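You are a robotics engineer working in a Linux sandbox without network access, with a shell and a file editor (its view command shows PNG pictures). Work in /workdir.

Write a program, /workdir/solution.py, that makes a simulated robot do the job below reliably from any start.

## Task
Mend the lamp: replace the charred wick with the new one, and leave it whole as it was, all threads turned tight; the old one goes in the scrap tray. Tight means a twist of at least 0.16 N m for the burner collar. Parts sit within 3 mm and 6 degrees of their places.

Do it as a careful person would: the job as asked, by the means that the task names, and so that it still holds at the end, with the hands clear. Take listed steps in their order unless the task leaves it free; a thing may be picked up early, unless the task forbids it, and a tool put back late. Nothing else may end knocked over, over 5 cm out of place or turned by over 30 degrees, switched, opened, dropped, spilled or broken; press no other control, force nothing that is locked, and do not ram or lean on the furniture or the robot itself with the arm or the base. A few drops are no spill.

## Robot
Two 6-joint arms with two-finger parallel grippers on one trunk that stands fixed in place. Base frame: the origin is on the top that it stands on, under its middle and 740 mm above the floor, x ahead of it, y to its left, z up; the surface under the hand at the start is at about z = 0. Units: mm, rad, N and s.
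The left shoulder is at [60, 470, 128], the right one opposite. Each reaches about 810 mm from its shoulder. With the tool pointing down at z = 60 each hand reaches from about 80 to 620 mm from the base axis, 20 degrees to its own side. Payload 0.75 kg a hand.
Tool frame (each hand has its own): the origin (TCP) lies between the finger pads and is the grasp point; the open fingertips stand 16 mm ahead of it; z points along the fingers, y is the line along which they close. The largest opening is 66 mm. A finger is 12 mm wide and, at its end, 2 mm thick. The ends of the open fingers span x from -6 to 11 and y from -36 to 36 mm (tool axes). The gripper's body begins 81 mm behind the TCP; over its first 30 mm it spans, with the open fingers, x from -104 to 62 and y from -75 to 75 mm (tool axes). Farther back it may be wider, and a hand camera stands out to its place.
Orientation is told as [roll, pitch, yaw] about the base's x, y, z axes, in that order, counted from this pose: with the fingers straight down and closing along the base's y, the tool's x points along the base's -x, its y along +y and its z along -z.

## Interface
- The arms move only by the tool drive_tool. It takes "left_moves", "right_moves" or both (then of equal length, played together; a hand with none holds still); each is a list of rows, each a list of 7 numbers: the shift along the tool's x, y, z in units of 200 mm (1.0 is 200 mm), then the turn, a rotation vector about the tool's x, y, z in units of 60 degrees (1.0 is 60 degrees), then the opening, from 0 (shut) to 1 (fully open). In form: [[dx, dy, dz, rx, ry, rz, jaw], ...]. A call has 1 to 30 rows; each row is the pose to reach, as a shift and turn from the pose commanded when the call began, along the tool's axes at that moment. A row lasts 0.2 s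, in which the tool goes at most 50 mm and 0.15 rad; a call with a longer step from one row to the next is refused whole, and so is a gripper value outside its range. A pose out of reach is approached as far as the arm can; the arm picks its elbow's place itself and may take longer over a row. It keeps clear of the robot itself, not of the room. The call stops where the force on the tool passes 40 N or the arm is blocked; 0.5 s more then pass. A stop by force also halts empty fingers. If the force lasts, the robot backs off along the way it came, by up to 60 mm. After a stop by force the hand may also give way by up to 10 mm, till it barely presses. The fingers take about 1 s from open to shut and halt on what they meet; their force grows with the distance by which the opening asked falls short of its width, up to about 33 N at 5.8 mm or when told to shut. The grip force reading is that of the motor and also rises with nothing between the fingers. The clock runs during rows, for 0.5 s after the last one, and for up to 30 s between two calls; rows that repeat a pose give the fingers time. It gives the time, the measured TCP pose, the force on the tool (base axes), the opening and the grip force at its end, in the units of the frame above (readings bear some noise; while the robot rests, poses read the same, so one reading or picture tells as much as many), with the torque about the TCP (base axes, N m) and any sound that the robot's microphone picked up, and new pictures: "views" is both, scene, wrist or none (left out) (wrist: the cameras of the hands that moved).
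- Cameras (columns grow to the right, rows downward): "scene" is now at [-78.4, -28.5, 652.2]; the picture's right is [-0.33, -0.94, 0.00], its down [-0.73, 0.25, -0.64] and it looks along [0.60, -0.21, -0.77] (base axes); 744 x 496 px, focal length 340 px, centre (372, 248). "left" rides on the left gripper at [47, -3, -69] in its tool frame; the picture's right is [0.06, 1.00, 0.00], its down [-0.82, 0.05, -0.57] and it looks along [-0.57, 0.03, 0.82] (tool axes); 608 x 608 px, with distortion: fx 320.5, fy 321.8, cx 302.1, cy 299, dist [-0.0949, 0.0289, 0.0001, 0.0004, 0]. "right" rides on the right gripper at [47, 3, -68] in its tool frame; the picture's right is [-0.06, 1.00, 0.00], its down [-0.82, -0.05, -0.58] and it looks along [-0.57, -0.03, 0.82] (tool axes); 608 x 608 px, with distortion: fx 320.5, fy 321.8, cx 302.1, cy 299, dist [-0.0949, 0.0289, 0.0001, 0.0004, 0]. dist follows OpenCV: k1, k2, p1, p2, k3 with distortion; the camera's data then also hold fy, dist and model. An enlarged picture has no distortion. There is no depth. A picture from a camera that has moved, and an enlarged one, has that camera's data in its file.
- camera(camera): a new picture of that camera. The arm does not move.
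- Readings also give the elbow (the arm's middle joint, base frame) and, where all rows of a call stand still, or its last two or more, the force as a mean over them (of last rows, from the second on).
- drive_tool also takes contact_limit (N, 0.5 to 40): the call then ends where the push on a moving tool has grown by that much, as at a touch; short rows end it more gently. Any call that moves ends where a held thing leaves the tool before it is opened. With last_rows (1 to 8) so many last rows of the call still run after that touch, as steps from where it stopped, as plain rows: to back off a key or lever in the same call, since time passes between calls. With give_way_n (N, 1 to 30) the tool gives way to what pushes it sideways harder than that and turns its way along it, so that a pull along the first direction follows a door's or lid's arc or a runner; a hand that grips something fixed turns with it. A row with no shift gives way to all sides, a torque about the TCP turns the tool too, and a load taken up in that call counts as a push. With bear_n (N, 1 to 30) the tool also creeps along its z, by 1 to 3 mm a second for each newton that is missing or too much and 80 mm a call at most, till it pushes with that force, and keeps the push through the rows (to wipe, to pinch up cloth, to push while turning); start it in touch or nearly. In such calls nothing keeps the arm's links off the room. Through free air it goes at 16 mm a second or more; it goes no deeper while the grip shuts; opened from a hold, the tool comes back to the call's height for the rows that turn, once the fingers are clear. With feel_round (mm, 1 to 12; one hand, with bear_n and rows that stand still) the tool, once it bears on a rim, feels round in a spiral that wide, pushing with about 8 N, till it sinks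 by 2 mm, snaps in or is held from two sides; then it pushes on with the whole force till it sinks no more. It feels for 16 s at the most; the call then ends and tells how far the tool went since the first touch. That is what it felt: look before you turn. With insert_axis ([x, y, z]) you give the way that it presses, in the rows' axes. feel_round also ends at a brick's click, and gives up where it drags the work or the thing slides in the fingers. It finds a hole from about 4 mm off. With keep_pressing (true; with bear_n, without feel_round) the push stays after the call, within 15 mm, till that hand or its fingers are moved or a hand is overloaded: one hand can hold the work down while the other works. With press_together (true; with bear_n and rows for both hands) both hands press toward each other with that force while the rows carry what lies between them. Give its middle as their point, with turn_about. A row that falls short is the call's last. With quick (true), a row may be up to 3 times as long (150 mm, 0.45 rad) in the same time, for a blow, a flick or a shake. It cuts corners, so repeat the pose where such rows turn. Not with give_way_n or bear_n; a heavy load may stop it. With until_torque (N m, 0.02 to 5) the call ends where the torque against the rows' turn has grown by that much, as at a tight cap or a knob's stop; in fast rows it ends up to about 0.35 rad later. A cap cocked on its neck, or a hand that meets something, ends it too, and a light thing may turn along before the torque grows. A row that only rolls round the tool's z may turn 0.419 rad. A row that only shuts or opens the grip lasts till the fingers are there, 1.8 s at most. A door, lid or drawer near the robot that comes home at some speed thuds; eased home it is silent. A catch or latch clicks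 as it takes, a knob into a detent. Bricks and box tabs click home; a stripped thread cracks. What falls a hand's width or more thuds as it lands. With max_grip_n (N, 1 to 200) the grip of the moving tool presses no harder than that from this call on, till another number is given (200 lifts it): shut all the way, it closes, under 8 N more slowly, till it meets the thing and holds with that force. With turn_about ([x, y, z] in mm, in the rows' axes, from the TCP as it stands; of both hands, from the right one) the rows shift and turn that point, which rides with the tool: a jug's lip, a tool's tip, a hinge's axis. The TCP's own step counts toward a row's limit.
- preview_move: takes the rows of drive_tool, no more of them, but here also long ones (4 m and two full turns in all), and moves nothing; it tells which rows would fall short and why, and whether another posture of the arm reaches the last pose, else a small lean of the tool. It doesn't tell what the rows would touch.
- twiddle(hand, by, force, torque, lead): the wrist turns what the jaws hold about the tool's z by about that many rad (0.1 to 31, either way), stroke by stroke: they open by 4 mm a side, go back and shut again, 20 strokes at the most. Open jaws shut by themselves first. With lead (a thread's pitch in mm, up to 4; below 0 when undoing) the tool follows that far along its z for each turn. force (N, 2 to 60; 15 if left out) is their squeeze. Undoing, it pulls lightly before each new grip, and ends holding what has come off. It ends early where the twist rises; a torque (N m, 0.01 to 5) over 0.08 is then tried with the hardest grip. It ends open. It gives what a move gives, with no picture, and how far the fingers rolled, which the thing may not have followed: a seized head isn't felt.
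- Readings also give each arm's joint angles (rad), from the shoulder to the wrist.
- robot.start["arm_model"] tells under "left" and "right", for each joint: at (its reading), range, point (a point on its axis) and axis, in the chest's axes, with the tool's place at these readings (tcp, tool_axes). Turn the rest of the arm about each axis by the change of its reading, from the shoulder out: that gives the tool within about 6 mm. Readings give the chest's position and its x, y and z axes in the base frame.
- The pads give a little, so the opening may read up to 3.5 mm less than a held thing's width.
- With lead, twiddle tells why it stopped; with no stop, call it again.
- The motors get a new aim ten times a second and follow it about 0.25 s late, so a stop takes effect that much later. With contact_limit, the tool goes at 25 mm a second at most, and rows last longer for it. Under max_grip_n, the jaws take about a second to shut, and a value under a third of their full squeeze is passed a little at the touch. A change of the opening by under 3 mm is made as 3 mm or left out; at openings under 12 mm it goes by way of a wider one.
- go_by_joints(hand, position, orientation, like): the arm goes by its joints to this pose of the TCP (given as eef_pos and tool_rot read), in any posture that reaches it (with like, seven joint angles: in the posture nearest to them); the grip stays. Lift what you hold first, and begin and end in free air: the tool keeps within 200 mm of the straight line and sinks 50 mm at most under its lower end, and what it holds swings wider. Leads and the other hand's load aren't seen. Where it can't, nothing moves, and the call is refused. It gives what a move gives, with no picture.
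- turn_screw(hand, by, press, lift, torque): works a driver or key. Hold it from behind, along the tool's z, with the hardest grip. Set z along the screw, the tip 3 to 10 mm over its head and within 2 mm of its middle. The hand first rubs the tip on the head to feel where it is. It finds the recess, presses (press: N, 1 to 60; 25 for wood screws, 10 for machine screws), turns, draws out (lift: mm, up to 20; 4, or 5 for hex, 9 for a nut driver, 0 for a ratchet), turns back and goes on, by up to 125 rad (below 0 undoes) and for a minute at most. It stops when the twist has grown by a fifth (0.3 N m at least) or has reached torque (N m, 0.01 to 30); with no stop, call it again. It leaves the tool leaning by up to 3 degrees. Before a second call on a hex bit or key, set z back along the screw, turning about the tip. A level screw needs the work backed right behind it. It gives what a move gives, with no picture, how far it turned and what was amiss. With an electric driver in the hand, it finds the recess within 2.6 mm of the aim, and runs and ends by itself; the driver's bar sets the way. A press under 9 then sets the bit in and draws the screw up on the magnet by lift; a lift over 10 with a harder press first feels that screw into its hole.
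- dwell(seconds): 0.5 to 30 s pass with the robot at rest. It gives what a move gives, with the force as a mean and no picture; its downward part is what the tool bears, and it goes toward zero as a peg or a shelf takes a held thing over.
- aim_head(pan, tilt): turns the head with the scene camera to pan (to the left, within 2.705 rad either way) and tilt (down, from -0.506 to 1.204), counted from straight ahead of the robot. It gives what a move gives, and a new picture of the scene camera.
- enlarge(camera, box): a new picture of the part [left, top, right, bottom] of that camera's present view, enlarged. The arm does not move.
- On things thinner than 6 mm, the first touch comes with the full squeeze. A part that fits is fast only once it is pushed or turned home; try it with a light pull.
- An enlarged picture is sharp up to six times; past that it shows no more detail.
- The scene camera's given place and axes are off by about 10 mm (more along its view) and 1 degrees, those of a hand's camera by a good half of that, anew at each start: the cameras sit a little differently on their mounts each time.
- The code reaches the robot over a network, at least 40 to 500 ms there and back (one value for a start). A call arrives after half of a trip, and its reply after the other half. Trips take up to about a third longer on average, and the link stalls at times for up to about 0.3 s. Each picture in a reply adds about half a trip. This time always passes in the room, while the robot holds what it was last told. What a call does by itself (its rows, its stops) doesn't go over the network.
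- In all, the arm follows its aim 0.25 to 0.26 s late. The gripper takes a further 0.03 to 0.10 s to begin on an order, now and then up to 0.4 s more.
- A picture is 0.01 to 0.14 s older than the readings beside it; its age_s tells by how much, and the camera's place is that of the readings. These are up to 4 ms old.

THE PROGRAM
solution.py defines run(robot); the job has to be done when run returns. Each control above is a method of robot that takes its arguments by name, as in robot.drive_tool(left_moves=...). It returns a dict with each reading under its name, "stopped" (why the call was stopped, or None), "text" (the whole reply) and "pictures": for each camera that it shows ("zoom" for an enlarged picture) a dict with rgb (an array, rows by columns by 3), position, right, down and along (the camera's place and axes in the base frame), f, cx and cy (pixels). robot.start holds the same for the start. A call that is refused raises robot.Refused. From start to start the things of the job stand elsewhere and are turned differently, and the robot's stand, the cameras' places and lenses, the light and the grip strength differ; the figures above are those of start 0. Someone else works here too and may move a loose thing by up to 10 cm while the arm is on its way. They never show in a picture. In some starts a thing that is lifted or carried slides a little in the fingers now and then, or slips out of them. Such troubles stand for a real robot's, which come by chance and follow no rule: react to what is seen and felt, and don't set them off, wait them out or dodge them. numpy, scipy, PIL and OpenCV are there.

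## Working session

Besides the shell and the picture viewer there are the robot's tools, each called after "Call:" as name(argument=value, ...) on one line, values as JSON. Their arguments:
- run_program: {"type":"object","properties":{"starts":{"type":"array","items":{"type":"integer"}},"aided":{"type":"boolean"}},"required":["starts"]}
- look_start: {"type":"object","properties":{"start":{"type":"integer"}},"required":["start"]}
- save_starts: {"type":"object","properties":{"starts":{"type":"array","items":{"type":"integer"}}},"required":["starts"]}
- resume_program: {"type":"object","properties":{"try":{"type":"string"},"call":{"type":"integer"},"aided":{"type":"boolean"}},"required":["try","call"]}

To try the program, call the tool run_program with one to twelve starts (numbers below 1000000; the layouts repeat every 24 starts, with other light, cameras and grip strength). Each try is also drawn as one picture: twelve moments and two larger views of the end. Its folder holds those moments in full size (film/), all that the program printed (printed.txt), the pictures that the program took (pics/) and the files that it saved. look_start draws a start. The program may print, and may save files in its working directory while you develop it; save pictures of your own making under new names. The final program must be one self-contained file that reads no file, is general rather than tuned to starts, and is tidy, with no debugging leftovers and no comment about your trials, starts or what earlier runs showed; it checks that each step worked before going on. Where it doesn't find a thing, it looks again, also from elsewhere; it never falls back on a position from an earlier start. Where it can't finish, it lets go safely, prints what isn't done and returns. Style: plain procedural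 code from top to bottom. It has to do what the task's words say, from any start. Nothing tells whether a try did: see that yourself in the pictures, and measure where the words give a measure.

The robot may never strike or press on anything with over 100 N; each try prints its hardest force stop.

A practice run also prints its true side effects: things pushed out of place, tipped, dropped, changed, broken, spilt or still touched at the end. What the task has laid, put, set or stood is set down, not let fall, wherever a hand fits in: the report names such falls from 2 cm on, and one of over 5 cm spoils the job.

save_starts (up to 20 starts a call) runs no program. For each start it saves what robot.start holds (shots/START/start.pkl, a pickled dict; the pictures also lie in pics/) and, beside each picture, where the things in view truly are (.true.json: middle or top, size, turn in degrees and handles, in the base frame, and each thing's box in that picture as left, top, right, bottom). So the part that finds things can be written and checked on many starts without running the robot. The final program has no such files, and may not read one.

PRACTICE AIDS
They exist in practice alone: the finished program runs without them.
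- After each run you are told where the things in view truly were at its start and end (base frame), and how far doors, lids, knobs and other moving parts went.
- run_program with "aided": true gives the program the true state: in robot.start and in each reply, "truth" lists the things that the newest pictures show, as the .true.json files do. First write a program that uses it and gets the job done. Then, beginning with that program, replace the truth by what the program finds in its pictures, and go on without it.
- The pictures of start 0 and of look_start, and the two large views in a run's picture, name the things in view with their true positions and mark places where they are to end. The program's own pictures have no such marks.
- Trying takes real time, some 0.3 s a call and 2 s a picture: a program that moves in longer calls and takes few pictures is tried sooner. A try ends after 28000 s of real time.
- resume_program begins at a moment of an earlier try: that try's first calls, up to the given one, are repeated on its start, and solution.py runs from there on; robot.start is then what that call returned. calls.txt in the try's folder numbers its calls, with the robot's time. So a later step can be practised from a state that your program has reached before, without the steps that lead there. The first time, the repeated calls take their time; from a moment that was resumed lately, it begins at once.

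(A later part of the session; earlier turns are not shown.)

Call:
run_program(starts=[102,103,104,105,106,107,108,109,110,111,112,113])

```text
start 102: the program ran to its end; ended at 1040 s after 610 calls; force stops 0; side effects: none; picture: runs/032_start102/film.png
truly, at the start (base frame, mm): oil lamp base middle [318.0, 91.0, 71.0], turned -105.0 degrees; new wick middle [237.0, -103.0, 28.0], turned 163.0 degrees; flame spreader middle [318.0, 91.0, 142.0], turned -105.0 degrees; chimney gallery middle [318.0, 91.0, 111.0], turned -105.0 degrees; glass chimney middle [318.0, 91.0, 178.0], turned -105.0 degrees; burner collar middle [318.0, 91.0, 108.0], turned -105.0 degrees; charred wick middle [318.0, 91.0, 113.0], turned -105.0 degrees; scrap tray top [359.0, -104.0, 4.0], turned -125.0 degrees; scrap tray middle [359.0, -104.0, 15.0], turned -125.0 degrees; spreader block middle [400.0, 270.0, 12.0], turned -90.0 degrees; lamp leaflet middle [655.0, 222.0, 133.0], turned -87.0 degrees
truly, at the end (base frame, mm): oil lamp base middle [318.0, 91.0, 71.0], turned -105.0 degrees; new wick middle [318.0, 91.0, 113.0], turned 150.0 degrees; flame spreader middle [318.0, 91.0, 142.0], turned -104.0 degrees; chimney gallery middle [318.0, 92.0, 111.0], turned -108.0 degrees; glass chimney middle [319.0, 92.0, 178.0], turned -101.0 degrees; burner collar middle [318.0, 91.0, 108.0], turned 1.0 degrees; charred wick middle [364.0, -111.0, 32.0], turned -81.0 degrees; scrap tray top [359.0, -104.0, 4.0], turned -125.0 degrees; spreader block middle [399.0, 269.0, 12.0], turned -90.0 degrees
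The collar is turned down with 0.58 N m.
The lamp has its new wick and is whole again; the charred wick is in the scrap tray.

start 103: the program ran to its end; ended at 1107 s after 671 calls; force stops 0; side effects: none; picture: runs/032_start103/film.png
truly, at the start (base frame, mm): oil lamp base middle [357.0, -43.0, 71.0], turned -111.0 degrees; new wick middle [83.0, -75.0, 28.0], turned 112.0 degrees; flame spreader middle [357.0, -43.0, 142.0], turned -111.0 degrees; chimney gallery middle [357.0, -43.0, 111.0], turned -111.0 degrees; glass chimney middle [357.0, -43.0, 178.0], turned -111.0 degrees; burner collar middle [357.0, -43.0, 108.0], turned -111.0 degrees; charred wick middle [357.0, -43.0, 113.0], turned -111.0 degrees; scrap tray top [356.0, -233.0, 4.0], turned -61.0 degrees; scrap tray middle [356.0, -233.0, 15.0], turned -61.0 degrees; spreader block middle [350.0, 170.0, 12.0], turned -90.0 degrees
truly, at the end (base frame, mm): oil lamp base middle [357.0, -44.0, 71.0], turned -111.0 degrees; new wick middle [357.0, -44.0, 113.0], turned 19.0 degrees; flame spreader middle [357.0, -43.0, 142.0], turned -111.0 degrees; chimney gallery middle [357.0, -45.0, 111.0], turned -82.0 degrees; glass chimney middle [357.0, -45.0, 178.0], turned -95.0 degrees; burner collar middle [357.0, -44.0, 108.0], turned -107.0 degrees; charred wick middle [381.0, -237.0, 32.0], turned -130.0 degrees; scrap tray top [356.0, -233.0, 4.0], turned -61.0 degrees; scrap tray middle [356.0, -233.0, 15.0], turned -61.0 degrees; spreader block middle [351.0, 169.0, 12.0], turned -90.0 degrees
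The collar is turned down with 0.60 N m.
The lamp has its new wick and is whole again; the charred wick is in the scrap tray.

start 104: the program ran to its end; ended at 1219 s after 641 calls; force stops 0; side effects: none; picture: runs/032_start104/film.png
truly, at the start (base frame, mm): oil lamp base middle [281.0, 49.0, 71.0], turned -79.0 degrees; new wick middle [410.0, 48.0, 28.0], turned -156.0 degrees; flame spreader middle [281.0, 49.0, 142.0], turned -79.0 degrees; chimney gallery middle [281.0, 49.0, 111.0], turned -79.0 degrees; glass chimney middle [281.0, 49.0, 178.0], turned -79.0 degrees; burner collar middle [281.0, 49.0, 108.0], turned -79.0 degrees; charred wick middle [281.0, 49.0, 113.0], turned -79.0 degrees; scrap tray top [250.0, -228.0, 4.0], turned -93.0 degrees; scrap tray middle [250.0, -228.0, 15.0], turned -93.0 degrees; spreader block middle [400.0, 270.0, 12.0], turned -90.0 degrees; lamp leaflet middle [613.0, 206.0, 133.0], turned -105.0 degrees
truly, at the end (base frame, mm): oil lamp base middle [281.0, 50.0, 71.0], turned -79.0 degrees; new wick middle [281.0, 50.0, 113.0], turned 108.0 degrees; flame spreader middle [281.0, 50.0, 142.0], turned -78.0 degrees; chimney gallery middle [281.0, 50.0, 111.0], turned -80.0 degrees; glass chimney middle [282.0, 50.0, 178.0], turned -78.0 degrees; burner collar middle [281.0, 50.0, 108.0], turned 25.0 degrees; charred wick middle [250.0, -227.0, 32.0], turned -94.0 degrees; scrap tray top [250.0, -229.0, 4.0], turned -93.0 degrees; spreader block middle [401.0, 270.0, 12.0], turned -90.0 degrees; scrap tray middle [250.0, -229.0, 15.0], turned -93.0 degrees
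The collar is turned down with 0.66 N m.
The lamp has its new wick and is whole again; the charred wick is in the scrap tray.

start 105: the program ran to its end; ended at 1137 s after 724 calls; force stops 0; side effects: none; picture: runs/032_start105/film.png
truly, at the start (base frame, mm): oil lamp base middle [364.0, 78.0, 71.0], turned -107.0 degrees; new wick middle [284.0, -104.0, 28.0], turned -133.0 degrees; flame spreader middle [364.0, 78.0, 142.0], turned -107.0 degrees; chimney gallery middle [364.0, 78.0, 111.0], turned -107.0 degrees; glass chimney middle [364.0, 78.0, 178.0], turned -107.0 degrees; burner collar middle [364.0, 78.0, 108.0], turned -107.0 degrees; charred wick middle [364.0, 78.0, 113.0], turned -107.0 degrees; scrap tray top [415.0, -138.0, 4.0], turned -100.0 degrees; scrap tray middle [415.0, -138.0, 15.0], turned -100.0 degrees; spreader block middle [400.0, 270.0, 12.0], turned -90.0 degrees; lamp leaflet middle [609.0, 237.0, 133.0], turned -93.0 degrees
truly, at the end (base frame, mm): oil lamp base middle [363.0, 79.0, 71.0], turned -108.0 degrees; new wick middle [363.0, 79.0, 113.0], turned -117.0 degrees; flame spreader middle [363.0, 79.0, 142.0], turned -107.0 degrees; chimney gallery middle [363.0, 79.0, 111.0], turned -99.0 degrees; glass chimney middle [362.0, 80.0, 178.0], turned -106.0 degrees; burner collar middle [363.0, 79.0, 108.0], turned -169.0 degrees; charred wick middle [432.0, -139.0, 32.0], turned -98.0 degrees; scrap tray top [415.0, -138.0, 4.0], turned -100.0 degrees; spreader block middle [400.0, 270.0, 12.0], turned -90.0 degrees; lamp leaflet middle [609.0, 237.0, 133.0], turned -93.0 degrees
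The collar is turned down with 0.53 N m.
The lamp has its new wick and is whole again; the charred wick is in the scrap tray.

start 106: the program ran to its end; ended at 1347 s after 680 calls; force stops 0; side effects: none; picture: runs/032_start106/film.png
truly, at the start (base frame, mm): oil lamp base middle [373.0, 137.0, 71.0], turned -91.0 degrees; new wick middle [387.0, 21.0, 28.0], turned 48.0 degrees; flame spreader middle [373.0, 137.0, 142.0], turned -91.0 degrees; chimney gallery middle [373.0, 137.0, 111.0], turned -91.0 degrees; glass chimney middle [373.0, 137.0, 178.0], turned -91.0 degrees; burner collar middle [373.0, 137.0, 108.0], turned -91.0 degrees; charred wick middle [373.0, 137.0, 113.0], turned -91.0 degrees; scrap tray top [405.0, -115.0, 4.0], turned -76.0 degrees; spreader block middle [400.0, 270.0, 12.0], turned -90.0 degrees; scrap tray middle [405.0, -115.0, 15.0], turned -76.0 degrees; lamp leaflet middle [620.0, 132.0, 133.0], turned -89.0 degrees
truly, at the end (base frame, mm): oil lamp base middle [372.0, 138.0, 71.0], turned -91.0 degrees; new wick middle [372.0, 137.0, 113.0], turned 56.0 degrees; flame spreader middle [373.0, 138.0, 142.0], turned -92.0 degrees; chimney gallery middle [373.0, 137.0, 111.0], turned -90.0 degrees; glass chimney middle [373.0, 136.0, 178.0], turned -93.0 degrees; burner collar middle [372.0, 138.0, 108.0], turned 6.0 degrees; charred wick middle [404.0, -119.0, 32.0], turned -135.0 degrees; scrap tray top [406.0, -115.0, 4.0], turned -76.0 degrees; spreader block middle [400.0, 270.0, 12.0], turned -90.0 degrees
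The collar is turned down with 0.65 N m.
The lamp has its new wick and is whole again; the charred wick is in the scrap tray.

start 107: the program ran to its end; ended at 978 s after 668 calls; force stops 0; side effects: none; picture: runs/032_start107/film.png
truly, at the start (base frame, mm): oil lamp base middle [255.0, 101.0, 71.0], turned -69.0 degrees; new wick middle [216.0, -132.0, 28.0], turned 77.0 degrees; flame spreader middle [255.0, 101.0, 142.0], turned -69.0 degrees; chimney gallery middle [255.0, 101.0, 111.0], turned -69.0 degrees; glass chimney middle [255.0, 101.0, 178.0], turned -69.0 degrees; burner collar middle [255.0, 101.0, 108.0], turned -69.0 degrees; charred wick middle [255.0, 101.0, 113.0], turned -69.0 degrees; scrap tray top [396.0, -194.0, 4.0], turned -98.0 degrees; spreader block middle [300.0, 270.0, 12.0], turned -90.0 degrees; lamp leaflet middle [539.0, 197.0, 133.0], turned -95.0 degrees; scrap tray middle [396.0, -194.0, 15.0], turned -98.0 degrees
truly, at the end (base frame, mm): oil lamp base middle [255.0, 101.0, 71.0], turned -69.0 degrees; new wick middle [255.0, 101.0, 113.0], turned 89.0 degrees; flame spreader middle [255.0, 102.0, 142.0], turned -70.0 degrees; chimney gallery middle [255.0, 101.0, 111.0], turned -69.0 degrees; glass chimney middle [255.0, 101.0, 178.0], turned -69.0 degrees; burner collar middle [255.0, 101.0, 108.0], turned -15.0 degrees; charred wick middle [396.0, -200.0, 32.0], turned -74.0 degrees; scrap tray top [396.0, -194.0, 4.0], turned -98.0 degrees; spreader block middle [301.0, 270.0, 12.0], turned -90.0 degrees; scrap tray middle [396.0, -194.0, 15.0], turned -98.0 degrees; lamp leaflet middle [539.0, 197.0, 133.0], turned -95.0 degrees
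The collar is turned down with 0.60 N m.
The lamp has its new wick and is whole again; the charred wick is in the scrap tray.

start 108: the program ran to its end; ended at 1185 s after 679 calls; force stops 0; side effects: none; picture: runs/032_start108/film.png
truly, at the start (base frame, mm): oil lamp base middle [207.0, 104.0, 71.0], turned -132.0 degrees; new wick middle [471.0, -29.0, 28.0], turned -75.0 degrees; flame spreader middle [207.0, 104.0, 142.0], turned -132.0 degrees; chimney gallery middle [207.0, 104.0, 111.0], turned -132.0 degrees; glass chimney middle [207.0, 104.0, 178.0], turned -132.0 degrees; burner collar middle [207.0, 104.0, 108.0], turned -132.0 degrees; charred wick middle [207.0, 104.0, 113.0], turned -132.0 degrees; scrap tray top [332.0, -174.0, 4.0], turned -73.0 degrees; spreader block middle [400.0, 270.0, 12.0], turned -90.0 degrees; scrap tray middle [332.0, -174.0, 15.0], turned -73.0 degrees; lamp leaflet middle [627.0, 238.0, 133.0], turned -79.0 degrees
truly, at the end (base frame, mm): oil lamp base middle [207.0, 105.0, 71.0], turned -132.0 degrees; new wick middle [207.0, 104.0, 113.0], turned -123.0 degrees; flame spreader middle [207.0, 104.0, 142.0], turned -130.0 degrees; chimney gallery middle [207.0, 104.0, 111.0], turned -133.0 degrees; glass chimney middle [208.0, 103.0, 178.0], turned -134.0 degrees; burner collar middle [207.0, 105.0, 108.0], turned -22.0 degrees; charred wick middle [343.0, -177.0, 32.0], turned -132.0 degrees; scrap tray top [332.0, -174.0, 4.0], turned -73.0 degrees; spreader block middle [402.0, 269.0, 12.0], turned -90.0 degrees; scrap tray middle [332.0, -174.0, 15.0], turned -73.0 degrees
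The collar is turned down with 0.65 N m.
The lamp has its new wick and is whole again; the charred wick is in the scrap tray.

start 109: the program ran to its end; ended at 1027 s after 704 calls; force stops 0; side effects: none; picture: runs/032_start109/film.png
truly, at the start (base frame, mm): oil lamp base middle [331.0, 61.0, 71.0], turned -60.0 degrees; new wick middle [332.0, -70.0, 28.0], turned -104.0 degrees; flame spreader middle [331.0, 61.0, 142.0], turned -60.0 degrees; chimney gallery middle [331.0, 61.0, 111.0], turned -60.0 degrees; glass chimney middle [331.0, 61.0, 178.0], turned -60.0 degrees; burner collar middle [331.0, 61.0, 108.0], turned -60.0 degrees; charred wick middle [331.0, 61.0, 113.0], turned -60.0 degrees; scrap tray top [267.0, -285.0, 4.0], turned -54.0 degrees; spreader block middle [400.0, 220.0, 12.0], turned -90.0 degrees; scrap tray middle [267.0, -285.0, 15.0], turned -54.0 degrees; lamp leaflet middle [604.0, -20.0, 133.0], turned -84.0 degrees
truly, at the end (base frame, mm): oil lamp base middle [331.0, 62.0, 71.0], turned -60.0 degrees; new wick middle [331.0, 62.0, 113.0], turned -128.0 degrees; flame spreader middle [331.0, 62.0, 142.0], turned -60.0 degrees; chimney gallery middle [331.0, 62.0, 111.0], turned -56.0 degrees; glass chimney middle [332.0, 62.0, 178.0], turned -60.0 degrees; burner collar middle [331.0, 62.0, 108.0], turned -140.0 degrees; charred wick middle [277.0, -284.0, 32.0], turned -45.0 degrees; scrap tray top [268.0, -283.0, 4.0], turned -54.0 degrees; scrap tray middle [268.0, -283.0, 15.0], turned -54.0 degrees; spreader block middle [405.0, 217.0, 12.0], turned -90.0 degrees
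The collar is turned down with 0.65 N m.
The lamp has its new wick and is whole again; the charred wick is in the scrap tray.

start 110: the program ran to its end; ended at 955 s after 636 calls; force stops 0; side effects: none; picture: runs/032_start110/film.png
truly, at the start (base frame, mm): oil lamp base middle [250.0, 40.0, 71.0], turned -105.0 degrees; new wick middle [410.0, -79.0, 28.0], turned -84.0 degrees; flame spreader middle [250.0, 40.0, 142.0], turned -105.0 degrees; chimney gallery middle [250.0, 40.0, 111.0], turned -105.0 degrees; glass chimney middle [250.0, 40.0, 178.0], turned -105.0 degrees; burner collar middle [250.0, 40.0, 108.0], turned -105.0 degrees; charred wick middle [250.0, 40.0, 113.0], turned -105.0 degrees; scrap tray top [243.0, -214.0, 4.0], turned -81.0 degrees; scrap tray middle [243.0, -214.0, 15.0], turned -81.0 degrees; spreader block middle [350.0, 220.0, 12.0], turned -90.0 degrees; lamp leaflet middle [567.0, -10.0, 133.0], turned -84.0 degrees
truly, at the end (base frame, mm): oil lamp base middle [250.0, 40.0, 71.0], turned -105.0 degrees; new wick middle [250.0, 39.0, 113.0], turned -65.0 degrees; flame spreader middle [250.0, 39.0, 142.0], turned -104.0 degrees; chimney gallery middle [250.0, 39.0, 111.0], turned -107.0 degrees; glass chimney middle [251.0, 39.0, 178.0], turned -109.0 degrees; burner collar middle [250.0, 40.0, 108.0], turned -50.0 degrees; charred wick middle [248.0, -223.0, 32.0], turned -124.0 degrees; scrap tray top [243.0, -214.0, 4.0], turned -81.0 degrees; scrap tray middle [243.0, -214.0, 15.0], turned -81.0 degrees; spreader block middle [351.0, 218.0, 12.0], turned -90.0 degrees
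The collar is turned down with 0.53 N m.
The lamp has its new wick and is whole again; the charred wick is in the scrap tray.

start 111: the program ran to its end; ended at 1047 s after 643 calls; force stops 0; side effects: none; picture: runs/032_start111/film.png
truly, at the start (base frame, mm): oil lamp base middle [362.0, 55.0, 71.0], turned -77.0 degrees; new wick middle [142.0, 28.0, 28.0], turned 98.0 degrees; flame spreader middle [362.0, 55.0, 142.0], turned -77.0 degrees; chimney gallery middle [362.0, 55.0, 111.0], turned -77.0 degrees; glass chimney middle [362.0, 55.0, 178.0], turned -77.0 degrees; burner collar middle [362.0, 55.0, 108.0], turned -77.0 degrees; charred wick middle [362.0, 55.0, 113.0], turned -77.0 degrees; scrap tray top [287.0, -163.0, 4.0], turned -8.0 degrees; scrap tray middle [287.0, -163.0, 15.0], turned -8.0 degrees; spreader block middle [400.0, 270.0, 12.0], turned -90.0 degrees; lamp leaflet middle [626.0, 133.0, 133.0], turned -82.0 degrees
truly, at the end (base frame, mm): oil lamp base middle [361.0, 55.0, 71.0], turned -77.0 degrees; new wick middle [361.0, 55.0, 113.0], turned 124.0 degrees; flame spreader middle [361.0, 55.0, 142.0], turned -78.0 degrees; chimney gallery middle [362.0, 55.0, 111.0], turned -76.0 degrees; glass chimney middle [362.0, 54.0, 178.0], turned -76.0 degrees; burner collar middle [361.0, 55.0, 108.0], turned -38.0 degrees; charred wick middle [284.0, -169.0, 32.0], turned -55.0 degrees; scrap tray top [287.0, -163.0, 4.0], turned -8.0 degrees; spreader block middle [399.0, 270.0, 12.0], turned -90.0 degrees; scrap tray middle [287.0, -163.0, 15.0], turned -8.0 degrees
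The collar is turned down with 0.58 N m.
The lamp has its new wick and is whole again; the charred wick is in the scrap tray.

start 112: the program ran to its end; ended at 961 s after 656 calls; force stops 0; side effects: none; picture: runs/032_start112/film.png
truly, at the start (base frame, mm): oil lamp base middle [259.0, 101.0, 71.0], turned -70.0 degrees; new wick middle [471.0, 105.0, 28.0], turned 40.0 degrees; flame spreader middle [259.0, 101.0, 142.0], turned -70.0 degrees; chimney gallery middle [259.0, 101.0, 111.0], turned -70.0 degrees; glass chimney middle [259.0, 101.0, 178.0], turned -70.0 degrees; burner collar middle [259.0, 101.0, 108.0], turned -70.0 degrees; charred wick middle [259.0, 101.0, 113.0], turned -70.0 degrees; scrap tray top [329.0, -198.0, 4.0], turned -81.0 degrees; spreader block middle [400.0, 270.0, 12.0], turned -90.0 degrees; scrap tray middle [329.0, -198.0, 15.0], turned -81.0 degrees; lamp leaflet middle [653.0, 62.0, 133.0], turned -86.0 degrees
truly, at the end (base frame, mm): oil lamp base middle [259.0, 101.0, 71.0], turned -70.0 degrees; new wick middle [259.0, 100.0, 113.0], turned 14.0 degrees; flame spreader middle [259.0, 100.0, 142.0], turned -70.0 degrees; chimney gallery middle [259.0, 101.0, 111.0], turned -69.0 degrees; glass chimney middle [259.0, 102.0, 178.0], turned -70.0 degrees; burner collar middle [259.0, 101.0, 108.0], turned -16.0 degrees; charred wick middle [328.0, -206.0, 32.0], turned -68.0 degrees; scrap tray top [329.0, -198.0, 4.0], turned -81.0 degrees; spreader block middle [401.0, 268.0, 12.0], turned -90.0 degrees; scrap tray middle [329.0, -198.0, 15.0], turned -81.0 degrees
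The collar is turned down with 0.63 N m.
The lamp has its new wick and is whole again; the charred wick is in the scrap tray.

start 113: the program ran to its end; ended at 1117 s after 671 calls; force stops 0; side effects: none; picture: runs/032_start113/film.png
truly, at the start (base frame, mm): oil lamp base middle [390.0, 144.0, 71.0], turned -93.0 degrees; new wick middle [201.0, 30.0, 28.0], turned -43.0 degrees; flame spreader middle [390.0, 144.0, 142.0], turned -93.0 degrees; chimney gallery middle [390.0, 144.0, 111.0], turned -93.0 degrees; glass chimney middle [390.0, 144.0, 178.0], turned -93.0 degrees; burner collar middle [390.0, 144.0, 108.0], turned -93.0 degrees; charred wick middle [390.0, 144.0, 113.0], turned -93.0 degrees; scrap tray top [284.0, -232.0, 4.0], turned -105.0 degrees; spreader block middle [400.0, 270.0, 12.0], turned -90.0 degrees; scrap tray middle [284.0, -232.0, 15.0], turned -105.0 degrees; lamp leaflet middle [611.0, 188.0, 133.0], turned -92.0 degrees
truly, at the end (base frame, mm): oil lamp base middle [390.0, 144.0, 71.0], turned -93.0 degrees; new wick middle [390.0, 143.0, 113.0], turned -13.0 degrees; flame spreader middle [390.0, 143.0, 142.0], turned -122.0 degrees; chimney gallery middle [390.0, 144.0, 111.0], turned -92.0 degrees; glass chimney middle [390.0, 144.0, 178.0], turned -91.0 degrees; burner collar middle [390.0, 144.0, 108.0], turned 31.0 degrees; charred wick middle [277.0, -229.0, 32.0], turned -157.0 degrees; scrap tray top [284.0, -232.0, 4.0], turned -105.0 degrees; spreader block middle [400.0, 270.0, 12.0], turned -90.0 degrees; scrap tray middle [284.0, -232.0, 15.0], turned -105.0 degrees
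The collar is turned down with 0.67 N m.
The lamp has its new wick and is whole again; the charred wick is in the scrap tray.
```

```bash
cd /workdir && ls runs/032_start109 && head -5 runs/032_start109/calls.txt | cut -c1-300; for d in runs/031_* runs/032_*; do echo "$d: left=$(grep -c -i 'left the tool' $d/calls.txt) stop=$(grep -c -i 'stop' $d/calls.txt) thud=$(grep -c -i 'thud' $d/calls.txt) refused=$(grep -c -i 'refus' $d/calls.txt) lines=$(wc -l < $d/printed.txt)"; done
```

```text
calls.txt
film
film.png
pics
printed.txt
solution.py
1 0.8 s go_by_joints
2 0.9 s camera
3 1.9 s go_by_joints
4 2.0 s camera
5 6.8 s drive_tool
runs/031_start100: left=0 stop=0 thud=0 refused=0 lines=2
runs/031_start101: left=0 stop=0 thud=0 refused=0 lines=2
runs/032_start102: left=0 stop=0 thud=0 refused=0 lines=2
runs/032_start103: left=0 stop=0 thud=0 refused=0 lines=2
runs/032_start104: left=0 stop=0 thud=0 refused=0 lines=2
runs/032_start105: left=0 stop=0 thud=0 refused=0 lines=2
runs/032_start106: left=0 stop=0 thud=0 refused=0 lines=2
runs/032_start107: left=0 stop=0 thud=0 refused=0 lines=2
runs/032_start108: left=0 stop=0 thud=0 refused=0 lines=2
runs/032_start109: left=0 stop=0 thud=0 refused=0 lines=2
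runs/032_start110: left=0 stop=0 thud=0 refused=0 lines=2
runs/032_start111: left=0 stop=0 thud=0 refused=0 lines=2
runs/032_start112: left=0 stop=0 thud=0 refused=0 lines=2
runs/032_start113: left=0 stop=0 thud=0 refused=0 lines=2
```

View /workdir/runs/032_start106/film.png

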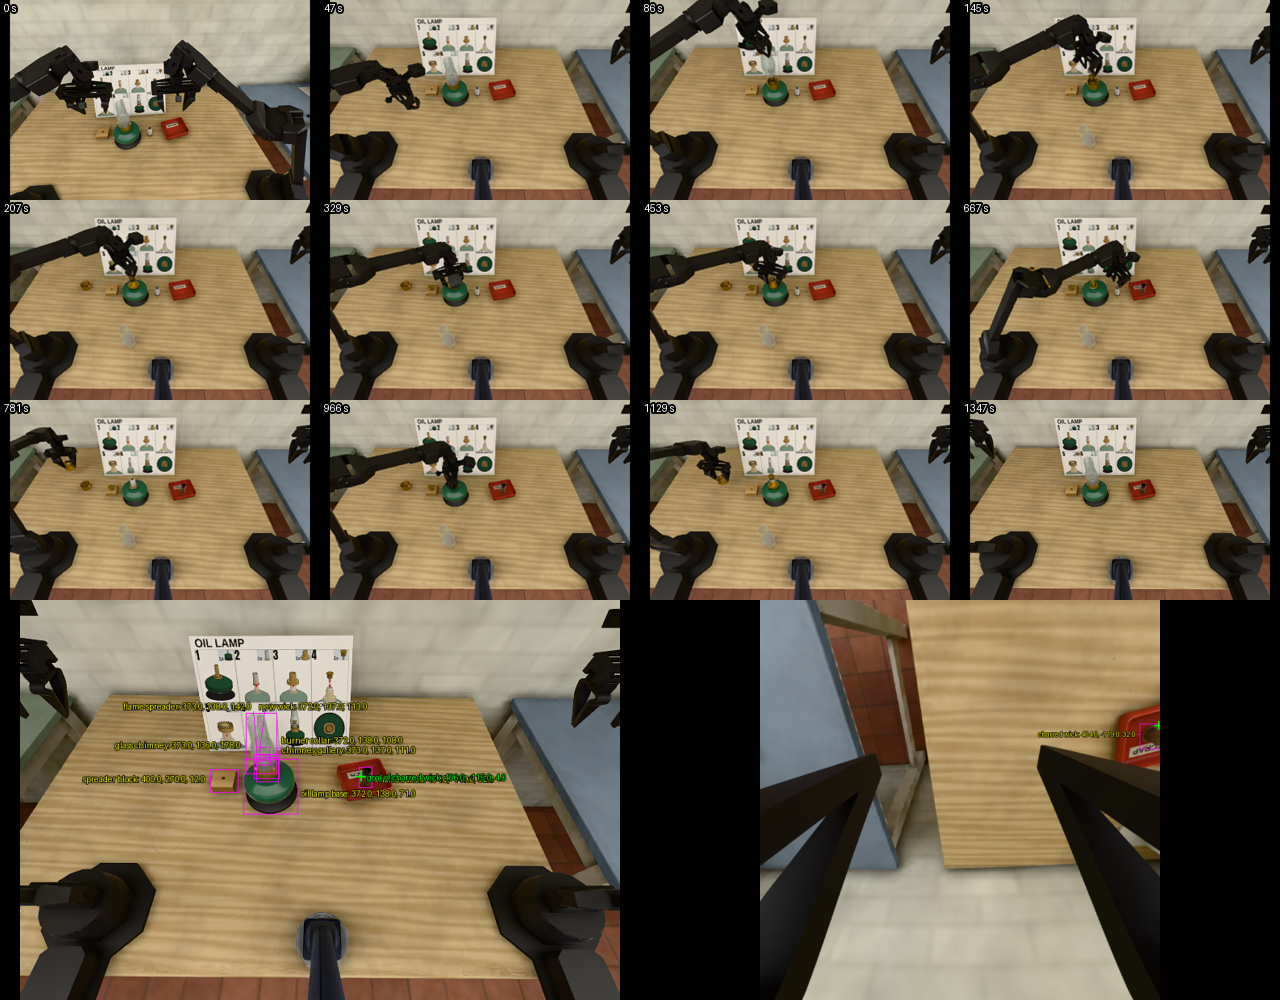

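```bash
cd /workdir && grep -n "^def calibrate(hand)" solution.py; awk 'NR>=1035 && NR<=1480' solution.py | head -c 29500
```

```text
1124:def calibrate(hand):


def look_from_head():
    for hand in HANDS:
        rest(hand)
    S.scene = prepared(command("aim_head", pan=0.0, tilt=1.0)["pictures"]["scene"])


def within_tray(pic, near):
    """The place nearest to near that lies well inside the tray in a close picture, or None."""
    places = grid(near, 28, 4.0).reshape(-1, 3)
    points = np.vstack([ring(radius, z) for radius in (22, 36) for z in (0, SHAPES["tray"].top)])
    wood, red = (sum(sample(pic, coloured(pic, *bounds, bodies("tray")), places + point) > 0 for point in points)
                 for bounds in (WOOD, LOOKS["tray"][3:5]))
    cost = np.where((wood < 4) & (red > 14), 8 * wood + np.linalg.norm(places - near, axis=1), np.inf)
    return SimpleNamespace(o=places[cost.argmin()], a=UP, quality=1.0) if np.isfinite(cost.min()) else None


def find(hand, name, reach=130.0):
    """Looks for a thing where it was, then round about, and notes where it is; returns the picture or None."""
    pic, thing = look(hand), S.things[name]
    if name == "tray":
        fit = within_tray(pic, thing.o)
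    else:
        fit = best_of(name, [fit_thing(pic, name, thing.o, thing.a)])
        if not convincing(name, fit):
            fit = best_of(name, [fit, fit_thing(pic, name, thing.o, thing.a, reach if name == "block" else 25)])
        if not convincing(name, fit):
            fit = best_of(name, [fit, pick_out(pic, name, thing.o, reach, [thing.a])])
    if fit is None:
        return None
    thing.o, thing.a = fit.o, fit.a
    return pic


def fit_on_host(pic, name, host, guesses, slack=0.7, tilt=1.5):
    """Fits a part by itself on a host, from each of some poses; these and the result are counted from the host."""
    origin, axes = frame_of(host)
    fits = [refine(pic, [(shape_of(name), 0.0)], origin + axes @ o, axes @ a, bodies(name), (slack, slack, 6), tilt,
                   (3, 2, 1.2)) for o, a in guesses]
    fit = max(fits, key=lambda fit: fit.quality)
    fit.o, fit.a = axes.T @ (fit.o - origin), axes.T @ fit.a
    return best_of(name, [fit])


def fit_lodged(pic, name, host):
    """Fits a part that may sit at any height on a host, straight or cocked."""
    heights = np.arange(seat_of(name, host) - 5, top_of(host, name) + 5, 5)
    straight = fit_on_host(pic, name, host, [(UP * height, UP) for height in heights])
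    step, heights = (4, heights[2:3]) if name == "chimney" else (13, heights[1::2])
    axes = [leaning(k * step, heading) for k in range(1, 27 // step + 1) for heading in np.arange(6 * k) * 60 / k]
    cocked = fit_on_host(pic, name, host, [(UP * height, a) for height in heights for a in axes], 5.0, 10.0)
    return straight if straight and straight.quality > (cocked.quality if cocked else 0) - 0.04 else cocked


def seat_of(name, host):
    """The height of a part's origin when it rests on the lamp, in the block or in the tray."""
    if host == "lamp":
        return THREAD_START if name == "collar" else PARTS[name].seat
    return BLOCK_SEAT if host == "block" else TRAY_FLOOR


def top_of(host, without):
    """The height of a host with all that it bears but one part."""
    return max(height + SHAPES[shape].top for shape, height in pile(host) if shape != shape_of(without))


def note_on_host(name, host, fit):
    """Notes a part's fitted pose on a host, or its seat if that is where it is; returns whether it is."""
    seat = PARTS[name].seat if host == "lamp" else BLOCK_SEAT
    seated = lean(fit.a) < 4 and gap(fit.o, UP) < 3 and seat - 3 < fit.o[2] < seat_of(name, host) + 3
    if seated:
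        add_thing(name, UP * np.clip(fit.o[2], seat, seat_of(name, host)), on=host)
        S.things[name].aside = np.clip(at(fit.o, 0), -0.5, 0.5)
    else:
        add_thing(name, fit.o, fit.a, host)
    return seated


def view_of(hand, target, back, height, pitch, spin):
    """A pose from which the hand's camera sees a place, or None if it is out of reach or too near to something."""
    axes = posture(hand, target, pitch, spin)
    pose = at(target, height) + unit(at(axes[:, 0], 0)) * back, axes
    room = 22 if S.arm[hand].sights else 55
    if reachable(hand, *pose) and clearance(hand, pose, balls_now(hand), bodies(held(hand)), 60) > room:
        return pose
    return None


def calibrate(hand):
    """Looks at the lamp from each of the views that is open now and new to this arm, and learns the arm's errors."""
    arm, lamp = S.arm[hand], S.things["lamp"]
    for view in LAMP_VIEWS:
        pose = None if view in arm.views else view_of(hand, lamp.o, *view)
        if pose is None:
            continue
        take_turn(hand)
        travel(hand, pose)
        pic = look(hand)
        fit = pick_out(pic, "lamp", lamp.o, 160, sure=False)
        arm.views.append(view)
        if fit and gap(fit.o, lamp.o) > (60, 25, 12)[min(len(arm.sights), 2)]:
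            lamp.o = at(fit.o, 0)
        elif fit:
            add_sight(hand, pic, fit, lamp.o)
    if not arm.sights:
        arm.views.clear()
        raise Trouble(f"the {hand} hand's camera doesn't show the lamp")


def take_view(target, views):
    """Brings a hand to the first of some views of a place that is open; returns the hand or None."""
    for hand in sorted(HANDS, key=lambda hand: hand != S.main):
        for view in views if not held(hand) else ():
            if view_of(hand, target, *view) is not None:
                calibrate(hand)
                take_turn(hand)
                travel(hand, view_of(hand, target, *view))
                return hand
    return None


def look_for(name, hand, place):
    """The fit of a thing round a place in a hand's picture, or None."""
    fit = hand and pick_out(look(hand), name, place, 200, stances(name))
    return fit


def search(name):
    """The best fit of a thing on the table, from the head and then from the hands, or None."""
    look_from_head()
    fit = pick_out(S.scene, name, TABLE_MIDDLE, 600, stances(name), sure=name != "lamp")
    places = [at(pose_of(name)[0], 0)] if name in S.things else []
    if fit and name in PARTS:
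        add_thing(name, fit.o, fit.a)
        middle = fit.o + fit.a * SHAPES[shape_of(name)].top / 2
        hand = take_view(middle, CLOSE_VIEWS)
        fit = look_for(name, hand, middle) if hand or not convincing(name, fit) else fit
    for place in places + [S.things["lamp"].o + at(shift, 0) for shift in SEARCH_PLACES]:
        if name != "lamp" and not convincing(name, fit):
            fit = best_of(name, [fit, look_for(name, take_view(place, WIDE_VIEWS), place)])
    return fit


def note_on_table(name, fit):
    if fit is None:
        raise Trouble(f"the {name} is nowhere to be seen")
    in_tray = name in PARTS and "tray" in S.things and gap(fit.o + 20 * fit.a, S.things["tray"].o) < 60
    add_thing(name, fit.o if name in PARTS else at(fit.o, 0), fit.a, "tray" if in_tray else None)


def locate(name):
    """Finds a part that may have fallen: on a host that it was near, or on the table."""
    (o, a), lodged = pose_of(name), None
    add_thing(name, o, a)
    host = min(HOSTS, key=lambda host: gap(o, S.things[host].o))
    hand = gap(o, S.things[host].o) < 120 and take_view(S.things[host].o, HOST_VIEWS[host])
    pic = hand and find(hand, host)
    if pic:
        lodged = fit_lodged(pic, name, host)
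    if lodged:
        note_on_host(name, host, lodged)
    fit = lodged if convincing(name, lodged) else best_of(name, [lodged, search(name)])
    if fit and fit is lodged:
        note_on_host(name, host, fit)
    else:
        note_on_table(name, fit)


def survey():
    """Finds the leaflet, the lamp with its parts, the tray, the block and the new wick."""
    look_from_head()
    find_leaflet()
    add_thing("lamp", TABLE_MIDDLE)
    for name in ("old wick", "collar", "spreader", "gallery", "chimney"):
        add_thing(name, UP * PARTS[name].seat, on="lamp")
    missing = []
    for name in ("lamp", "tray", "block", "new wick"):
        fit = pick_out(S.scene, name, TABLE_MIDDLE, 400, sure=name != "lamp")
        if fit:
            add_thing(name, at(fit.o, 0))
        else:
            missing.append(name)
    if "lamp" in missing:
        raise Trouble("the lamp is nowhere to be seen")
    places = grid(TABLE_MIDDLE, 600, 5.0)
    bare = sample(S.scene, coloured(S.scene, *WOOD, bodies()), places) > 0
    S.bare = places[::4, ::4][(cv2.blur(bare.astype(np.float32), (19, 19)) > 0.96)[::4, ::4]]
    S.main = min(HANDS, key=lambda hand: gap(SHOULDER[hand], S.things["lamp"].o))
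    calibrate(S.main)
    for name in missing:
        note_on_table(name, search(name))


# ---------------------------------------------------------------- choosing hands, grips and places

def planned_grip(name, pitch, stance=UP):
    """A part's pose in the tool frame, gripped so that the hand has this pitch once the part is upright."""
    height, girth = PARTS[name].holds[round(lean(stance) / 90)]
    a = posture("left", UP, pitch).T @ UP
    return SimpleNamespace(o=np.array([float(name != "collar"), 0.0, GRIP_DEPTH]) - a * height, a=a, height=height,
                           girth=girth, opening=min(FULL_OPEN, girth + 26))


def hold_pose(hand, grip, o, spin, a=UP):
    """The tool's pose at which a part in this grip has its origin at o and its axis along a."""
    axes = posture(hand, o, 0, spin)
    axes = swing_onto(axes @ grip.a, a) @ axes
    return o - axes @ grip.o, axes


def make_site(host, o, a, name):
    """A pose for a part, with its host and the height of what it has to be lifted over."""
    return SimpleNamespace(host=host, o=o, a=a, top=top_of(host, name) if host else 30.0)


def site_on(host, name):
    return make_site(host, S.things[host].o + UP * seat_of(name, host), UP, name)


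def present_site(name):
    return make_site(S.things[name].on, *pose_of(name), name)


def over(site, name, grip):
    """The origin of a part above a site at which it is clear, and so are empty fingers that are to take it."""
    low, high = site.o[2] + np.array(extent(name, site.a))
    fingertips = (site.o + site.a * grip.height)[2] - GRIP_DEPTH
    return site.o + UP * (HOVER + max(site.top - low, max(site.top, high) - fingertips))


def spin_at(hand, name, grip, site, least=6.0):
    """The spin at which a hand has most room to work at a site, or None if it has less than the least."""
    best, balls, obstacles = (least, None), hand_balls(grip.opening), bodies(name, site.host)
    along = heading_of(site.a) - heading_of(outward(hand, site.o))
    steep, tight = lean(grip.a, -UP) > 33, least == TIGHT_ROOM
    spins, margin = SPINS + WIDE_SPINS * (steep or tight), 0.0 if tight else 0.06 if steep else 0.02
    for spin in spins if upright(site.a) or upright(-site.a) else (along % 360 - 180, (along + 180) % 360 - 180):
        poses = [hold_pose(hand, grip, o, spin, site.a) for o in (site.o - 5 * UP, over(site, name, grip) + 3 * UP)]
        if body_height(poses[0]) > 3 + 120 * margin and all(reachable(hand, *pose, margin) for pose in poses):
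            room = min(22, *(clearance(hand, pose, balls, obstacles) for pose in poses))
            if room > least:
                best = max(best, (least + (room - least) / (1 + abs(spin) / 400), spin), key=lambda choice: choice[0])
            if room >= 22:
                break
    return best[1]


def ways_to_take(name, site, least=6.0, dips=DIPS):
    """The hands and grips that can take a part from a site, the best first.

    A part that is not upright is taken with the hand dipped toward its top, which leaves less to turn.
    """
    angle, pitches = lean(site.a), []
    if angle < 45:
        pitches += PARTS[name].pitches
    if not upright(site.a):
        pitches += [side * (angle - dip) for dip in dips for side in (1, -1) if dip < angle]
    grips = [planned_grip(name, pitch, site.a) for pitch in pitches]
    return [(hand, grip) for grip in grips for hand in sorted(HANDS, key=lambda hand: hand != S.main)
            if spin_at(hand, name, grip, site, least) is not None]


def free_places(name, hands):
    """Bare places on the table with room round them, the handiest for these hands first."""
    places = S.bare[on_table(S.bare, 70)]
    cost = np.linalg.norm(places - S.things["lamp"].o, axis=1)
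    for hand in hands:
        reach = np.linalg.norm((places - SHOULDER[hand])[:, :2], axis=1)
        cost += 2 * np.maximum(reach - 430, 0) + 4 * np.maximum(300 - reach, 0)
    for shape, o, _ in bodies(name):
        least = OBSTACLE_RADIUS.get(shape, SHAPES[shape].radius) + SHAPES[shape_of(name)].radius + 30
        wanted = 250 if "chimney" in (name, shape) and o[2] < 50 else least + 60
        away = np.linalg.norm((places - o)[:, :2], axis=1)
        cost += np.where(away < least, np.inf, 5 * np.maximum(wanted - away, 0))
    cost += 5 * np.maximum(170 - np.linalg.norm(places, axis=1), 0)
    found = []
    while len(found) < 24 and len(cost) and np.isfinite(cost.min()):
        found.append(places[cost.argmin()])
        cost[np.linalg.norm(places - found[-1], axis=1) < 35] = np.inf
    return found


def settled(name, o, a):
    """The pose in which a part comes to rest when it is let go on the table."""
    if lean(a) < 60 and name != "spreader":
        return at(o, 0), UP
    axis = leaning(PARTS[name].side, heading_of(a)) if lean(a) < 150 else -UP
    return resting(name, o + a * SHAPES[shape_of(name)].top / 2, axis), axis


def is_ready(name, site):
    """Whether a part can go to its goal from a site; only the spreader, which can't stand, does so from its side."""
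    return lean(site.a) < (100 if name == "spreader" else 45)


def ways_to_goal(name, ways, goal):
    return [(hand, grip) for hand, grip in ways
            if lean(grip.a, -UP) < 55 and spin_at(hand, name, grip, site_on(goal, name)) is not None]


def can_go_on(name, site, goal):
    """Whether a part that is let go at a table site can be taken from there, and to its goal if that comes next."""
    site = make_site(None, *settled(name, site.o, site.a), name)
    ways = ways_to_take(name, site, dips=DIPS[:2])
    return bool(ways_to_goal(name, ways, goal) if goal and is_ready(name, site) else ways)


def plan_to_table(name, ways, goal):
    """One of the ways to hold a part, and the table site at which it is let go as nearly upright as can be."""
    places = free_places(name, {hand for hand, _ in ways[:1]} | set(HANDS if goal else ()))
    for angle in (*PARTS[name].leans, *(PARTS[name].side + np.array([0, 14, 26])), 180):
        for place in places:
            for a in [leaning(angle, heading) for heading in range(0, 360, 30 if angle % 180 else 360)]:
                site = make_site(None, resting(name, place, a), a, name)
                way = next((way for way in ways if spin_at(way[0], name, way[1], site) is not None), None)
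                if way and can_go_on(name, site, goal):
                    return *way, site
    raise Trouble(f"no hand can carry the {name} to the {goal or 'table'}")


def plan_carry(name, goal):
    """Who takes a part, in what grip and where to: to its goal, or to the table to stand it up or to change hands."""
    source = present_site(name)
    ways = ways_to_take(name, source) or ways_to_take(name, source, TIGHT_ROOM)
    direct = goal and is_ready(name, source) and ways_to_goal(name, ways, goal)
    return (*direct[0], site_on(goal, name)) if direct else plan_to_table(name, ways[:6], goal)


# ---------------------------------------------------------------- picking and placing

def approach(hand, name, grip, host):
    """Brings the hand over a part, or with the part over its seat on a host, till that shows right below it."""
    for _ in range(5):
        site, before = site_on(host, name) if held(hand) else present_site(name), S.things[host].o
        spin = spin_at(hand, name, grip, site)
        spin = spin_at(hand, name, grip, site, TIGHT_ROOM) if spin is None else spin
        if spin is None:
            raise Trouble(f"the {hand} hand can't get at the {host}")
        take_turn(hand)
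        travel(hand, hold_pose(hand, grip, over(site, name, grip), spin, site.a))
        pic = find(hand, host)
        if pic is None and host == name:
            raise Trouble(f"the {name} is not where it was")
        if pic is None:
            note_on_table(host, search(host))
        elif gap(before, S.things[host].o) < 15:
            return spin, pic
    raise Trouble(f"the {host} keeps moving")


def fit_held(hand, pic, o, a, slack=(5, 0.5, 5), tilt=(0.7, 5)):
    """Fits the held part in the tool frame, where it can hardly move but along the pads."""
    name, (p, axes) = held(hand), pic["tool"]
    others = [(shape, axes.T @ (origin - p), axes.T @ axis) for shape, origin, axis in bodies(name)]
    return refine(placed(pic, *S.arm[hand].mount), [(shape_of(name), 0.0)], o, a, others, slack, tilt)


def refit_held(hand, pic, fit):
    """The best of a fit of the held part and of others in which it has slid down or swung between the pads."""
    down, start = unit(pic["tool"][1][2] * [-1, 0, -1]), fit
    for slide in np.arange(3, min(45, SHAPES[shape_of(held(hand))].top / 2), 3):
        other = fit_held(hand, pic, start.o + down * slide, start.a)
        fit = other if other.quality > max(fit.quality, start.quality + 0.05) else fit
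    height = ([0, 0, GRIP_DEPTH] - fit.o) @ fit.a
    middle, axis = fit.o + fit.a * height, fit.a
    for angle in np.radians([0, 9, -9, 18, -18]):
        for slide in ((0, 0, 0), (0, 0, 4), (0, 0, -4), (0, 0, 9), (4, 0, 0), (-4, 0, 0)):
            a = turn([0, angle, 0]) @ axis
            other = fit_held(hand, pic, middle + slide - a * height, a)
            fit = other if other.quality > fit.quality + 0.05 else fit
    return fit


def check_load(hand, pic):
    """Makes sure that the part is still between the fingers, and notes it if it has slid there."""
    name = held(hand)
    thing, seen = S.things[name], S.things[name].seen
    fit = fit_held(hand, pic, seen.o, seen.a)
    if fit.quality < 0.8 * thing.clarity:
        fit = refit_held(hand, pic, fit)
    slid = np.linalg.norm(fit.o - seen.o) > 1.2 or lean(fit.a, seen.a) > 2.0
    if S.arm[hand].slipped or abs(width(hand) - thing.girth) > 3 or fit.quality < 0.3 * thing.clarity:
        raise Trouble(f"the {name} slipped from its place in the fingers")
    if slid and fit.quality > 0.55 * thing.clarity:
        thing.o, thing.a, thing.seen = thing.o + fit.o - seen.o, swing_onto(seen.a, fit.a) @ thing.a, fit


def lower_onto(hand, name, grip, spin, above=22.0):
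    """Lowers the open fingers round a part, looking on the way; returns the last picture."""
    for attempt in range(9):
        o, a = pose_of(name)
        move(hand, hold_pose(hand, grip, o + UP * above * (attempt == 0), spin, a), speed=8)
        pic = find(hand, host_of(name), 60)
        if pic is None or gap(o, pose_of(name)[0]) > 15:
            raise Trouble(f"the {name} is no longer under the hand")
        o, a = pose_of(name)
        miss = hold_pose(hand, grip, o, spin, a)[0] - tool(hand)[0]
        if np.linalg.norm(miss * [1, 1, 0.7]) < 1.0 + 0.2 * attempt:
            return pic
    raise Trouble(f"the fingers didn't get round the {name}")


def close_on(hand, name, grip, force):
    set_jaws(hand, 0, force)
    if abs(width(hand) - grip.girth) > 4:
        raise Trouble(f"the fingers closed to {width(hand):.0f} mm on the {name}")


def take_over(hand, name, grip):
    """Notes how a part that has just been gripped sits in the fingers, which have drawn it to their middle."""
    pic = look(hand)
    (o, a), (p, axes) = pose_of(name), pic["tool"]
    middle, a = axes.T @ (o + a * grip.height - p) * [1, 0, 1], unit(axes.T @ a * [1, 0, 1])
    S.things[name] = thing = SimpleNamespace(**{**vars(grip), "on": hand, "o": middle - a * grip.height, "a": a})
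    thing.girth, thing.refuges, S.arm[hand].slipped = width(hand), list(HOSTS) if name == "spreader" else [], False
    fit = fit_held(hand, pic, thing.o, thing.a, (1.5, 1.5, 0.7), 0.4)
    thing.seen = fit_held(hand, pic, fit.o, fit.a)
    other = refit_held(hand, pic, thing.seen)
    if other.quality > fit.quality + 0.1:
        fit = thing.seen = other
    thing.o, thing.a, thing.clarity = fit.o, fit.a, thing.seen.quality


def lift_clear(hand, name, top):
    """Lifts the held part well over a height, and again if it has slid down meanwhile."""
    for _ in range(3):
        o, a = pose_of(name)
        short = top + HOVER - o[2] - extent(name, a)[0]
        if short > 6:
            lift(hand, short)
            check_load(hand, look(hand))


def pick(hand, name, grip):
    """Takes a part in a grip and lifts it clear."""
    host, top = host_of(name), present_site(name).top
    calibrate(hand)
    set_jaws(hand, grip.opening)
    spin, pic = approach(hand, name, grip, host)
    thing = S.things[name]
    if host != name and thing.o[:2].any():
        fit = fit_on_host(pic, name, host, [(thing.o + UP * shift, thing.a) for shift in (0, 3, -3)], 4.0, 6.0)
        if fit is None:
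            raise Trouble(f"the {name} is not where it was")
        note_on_host(name, host, fit)
```

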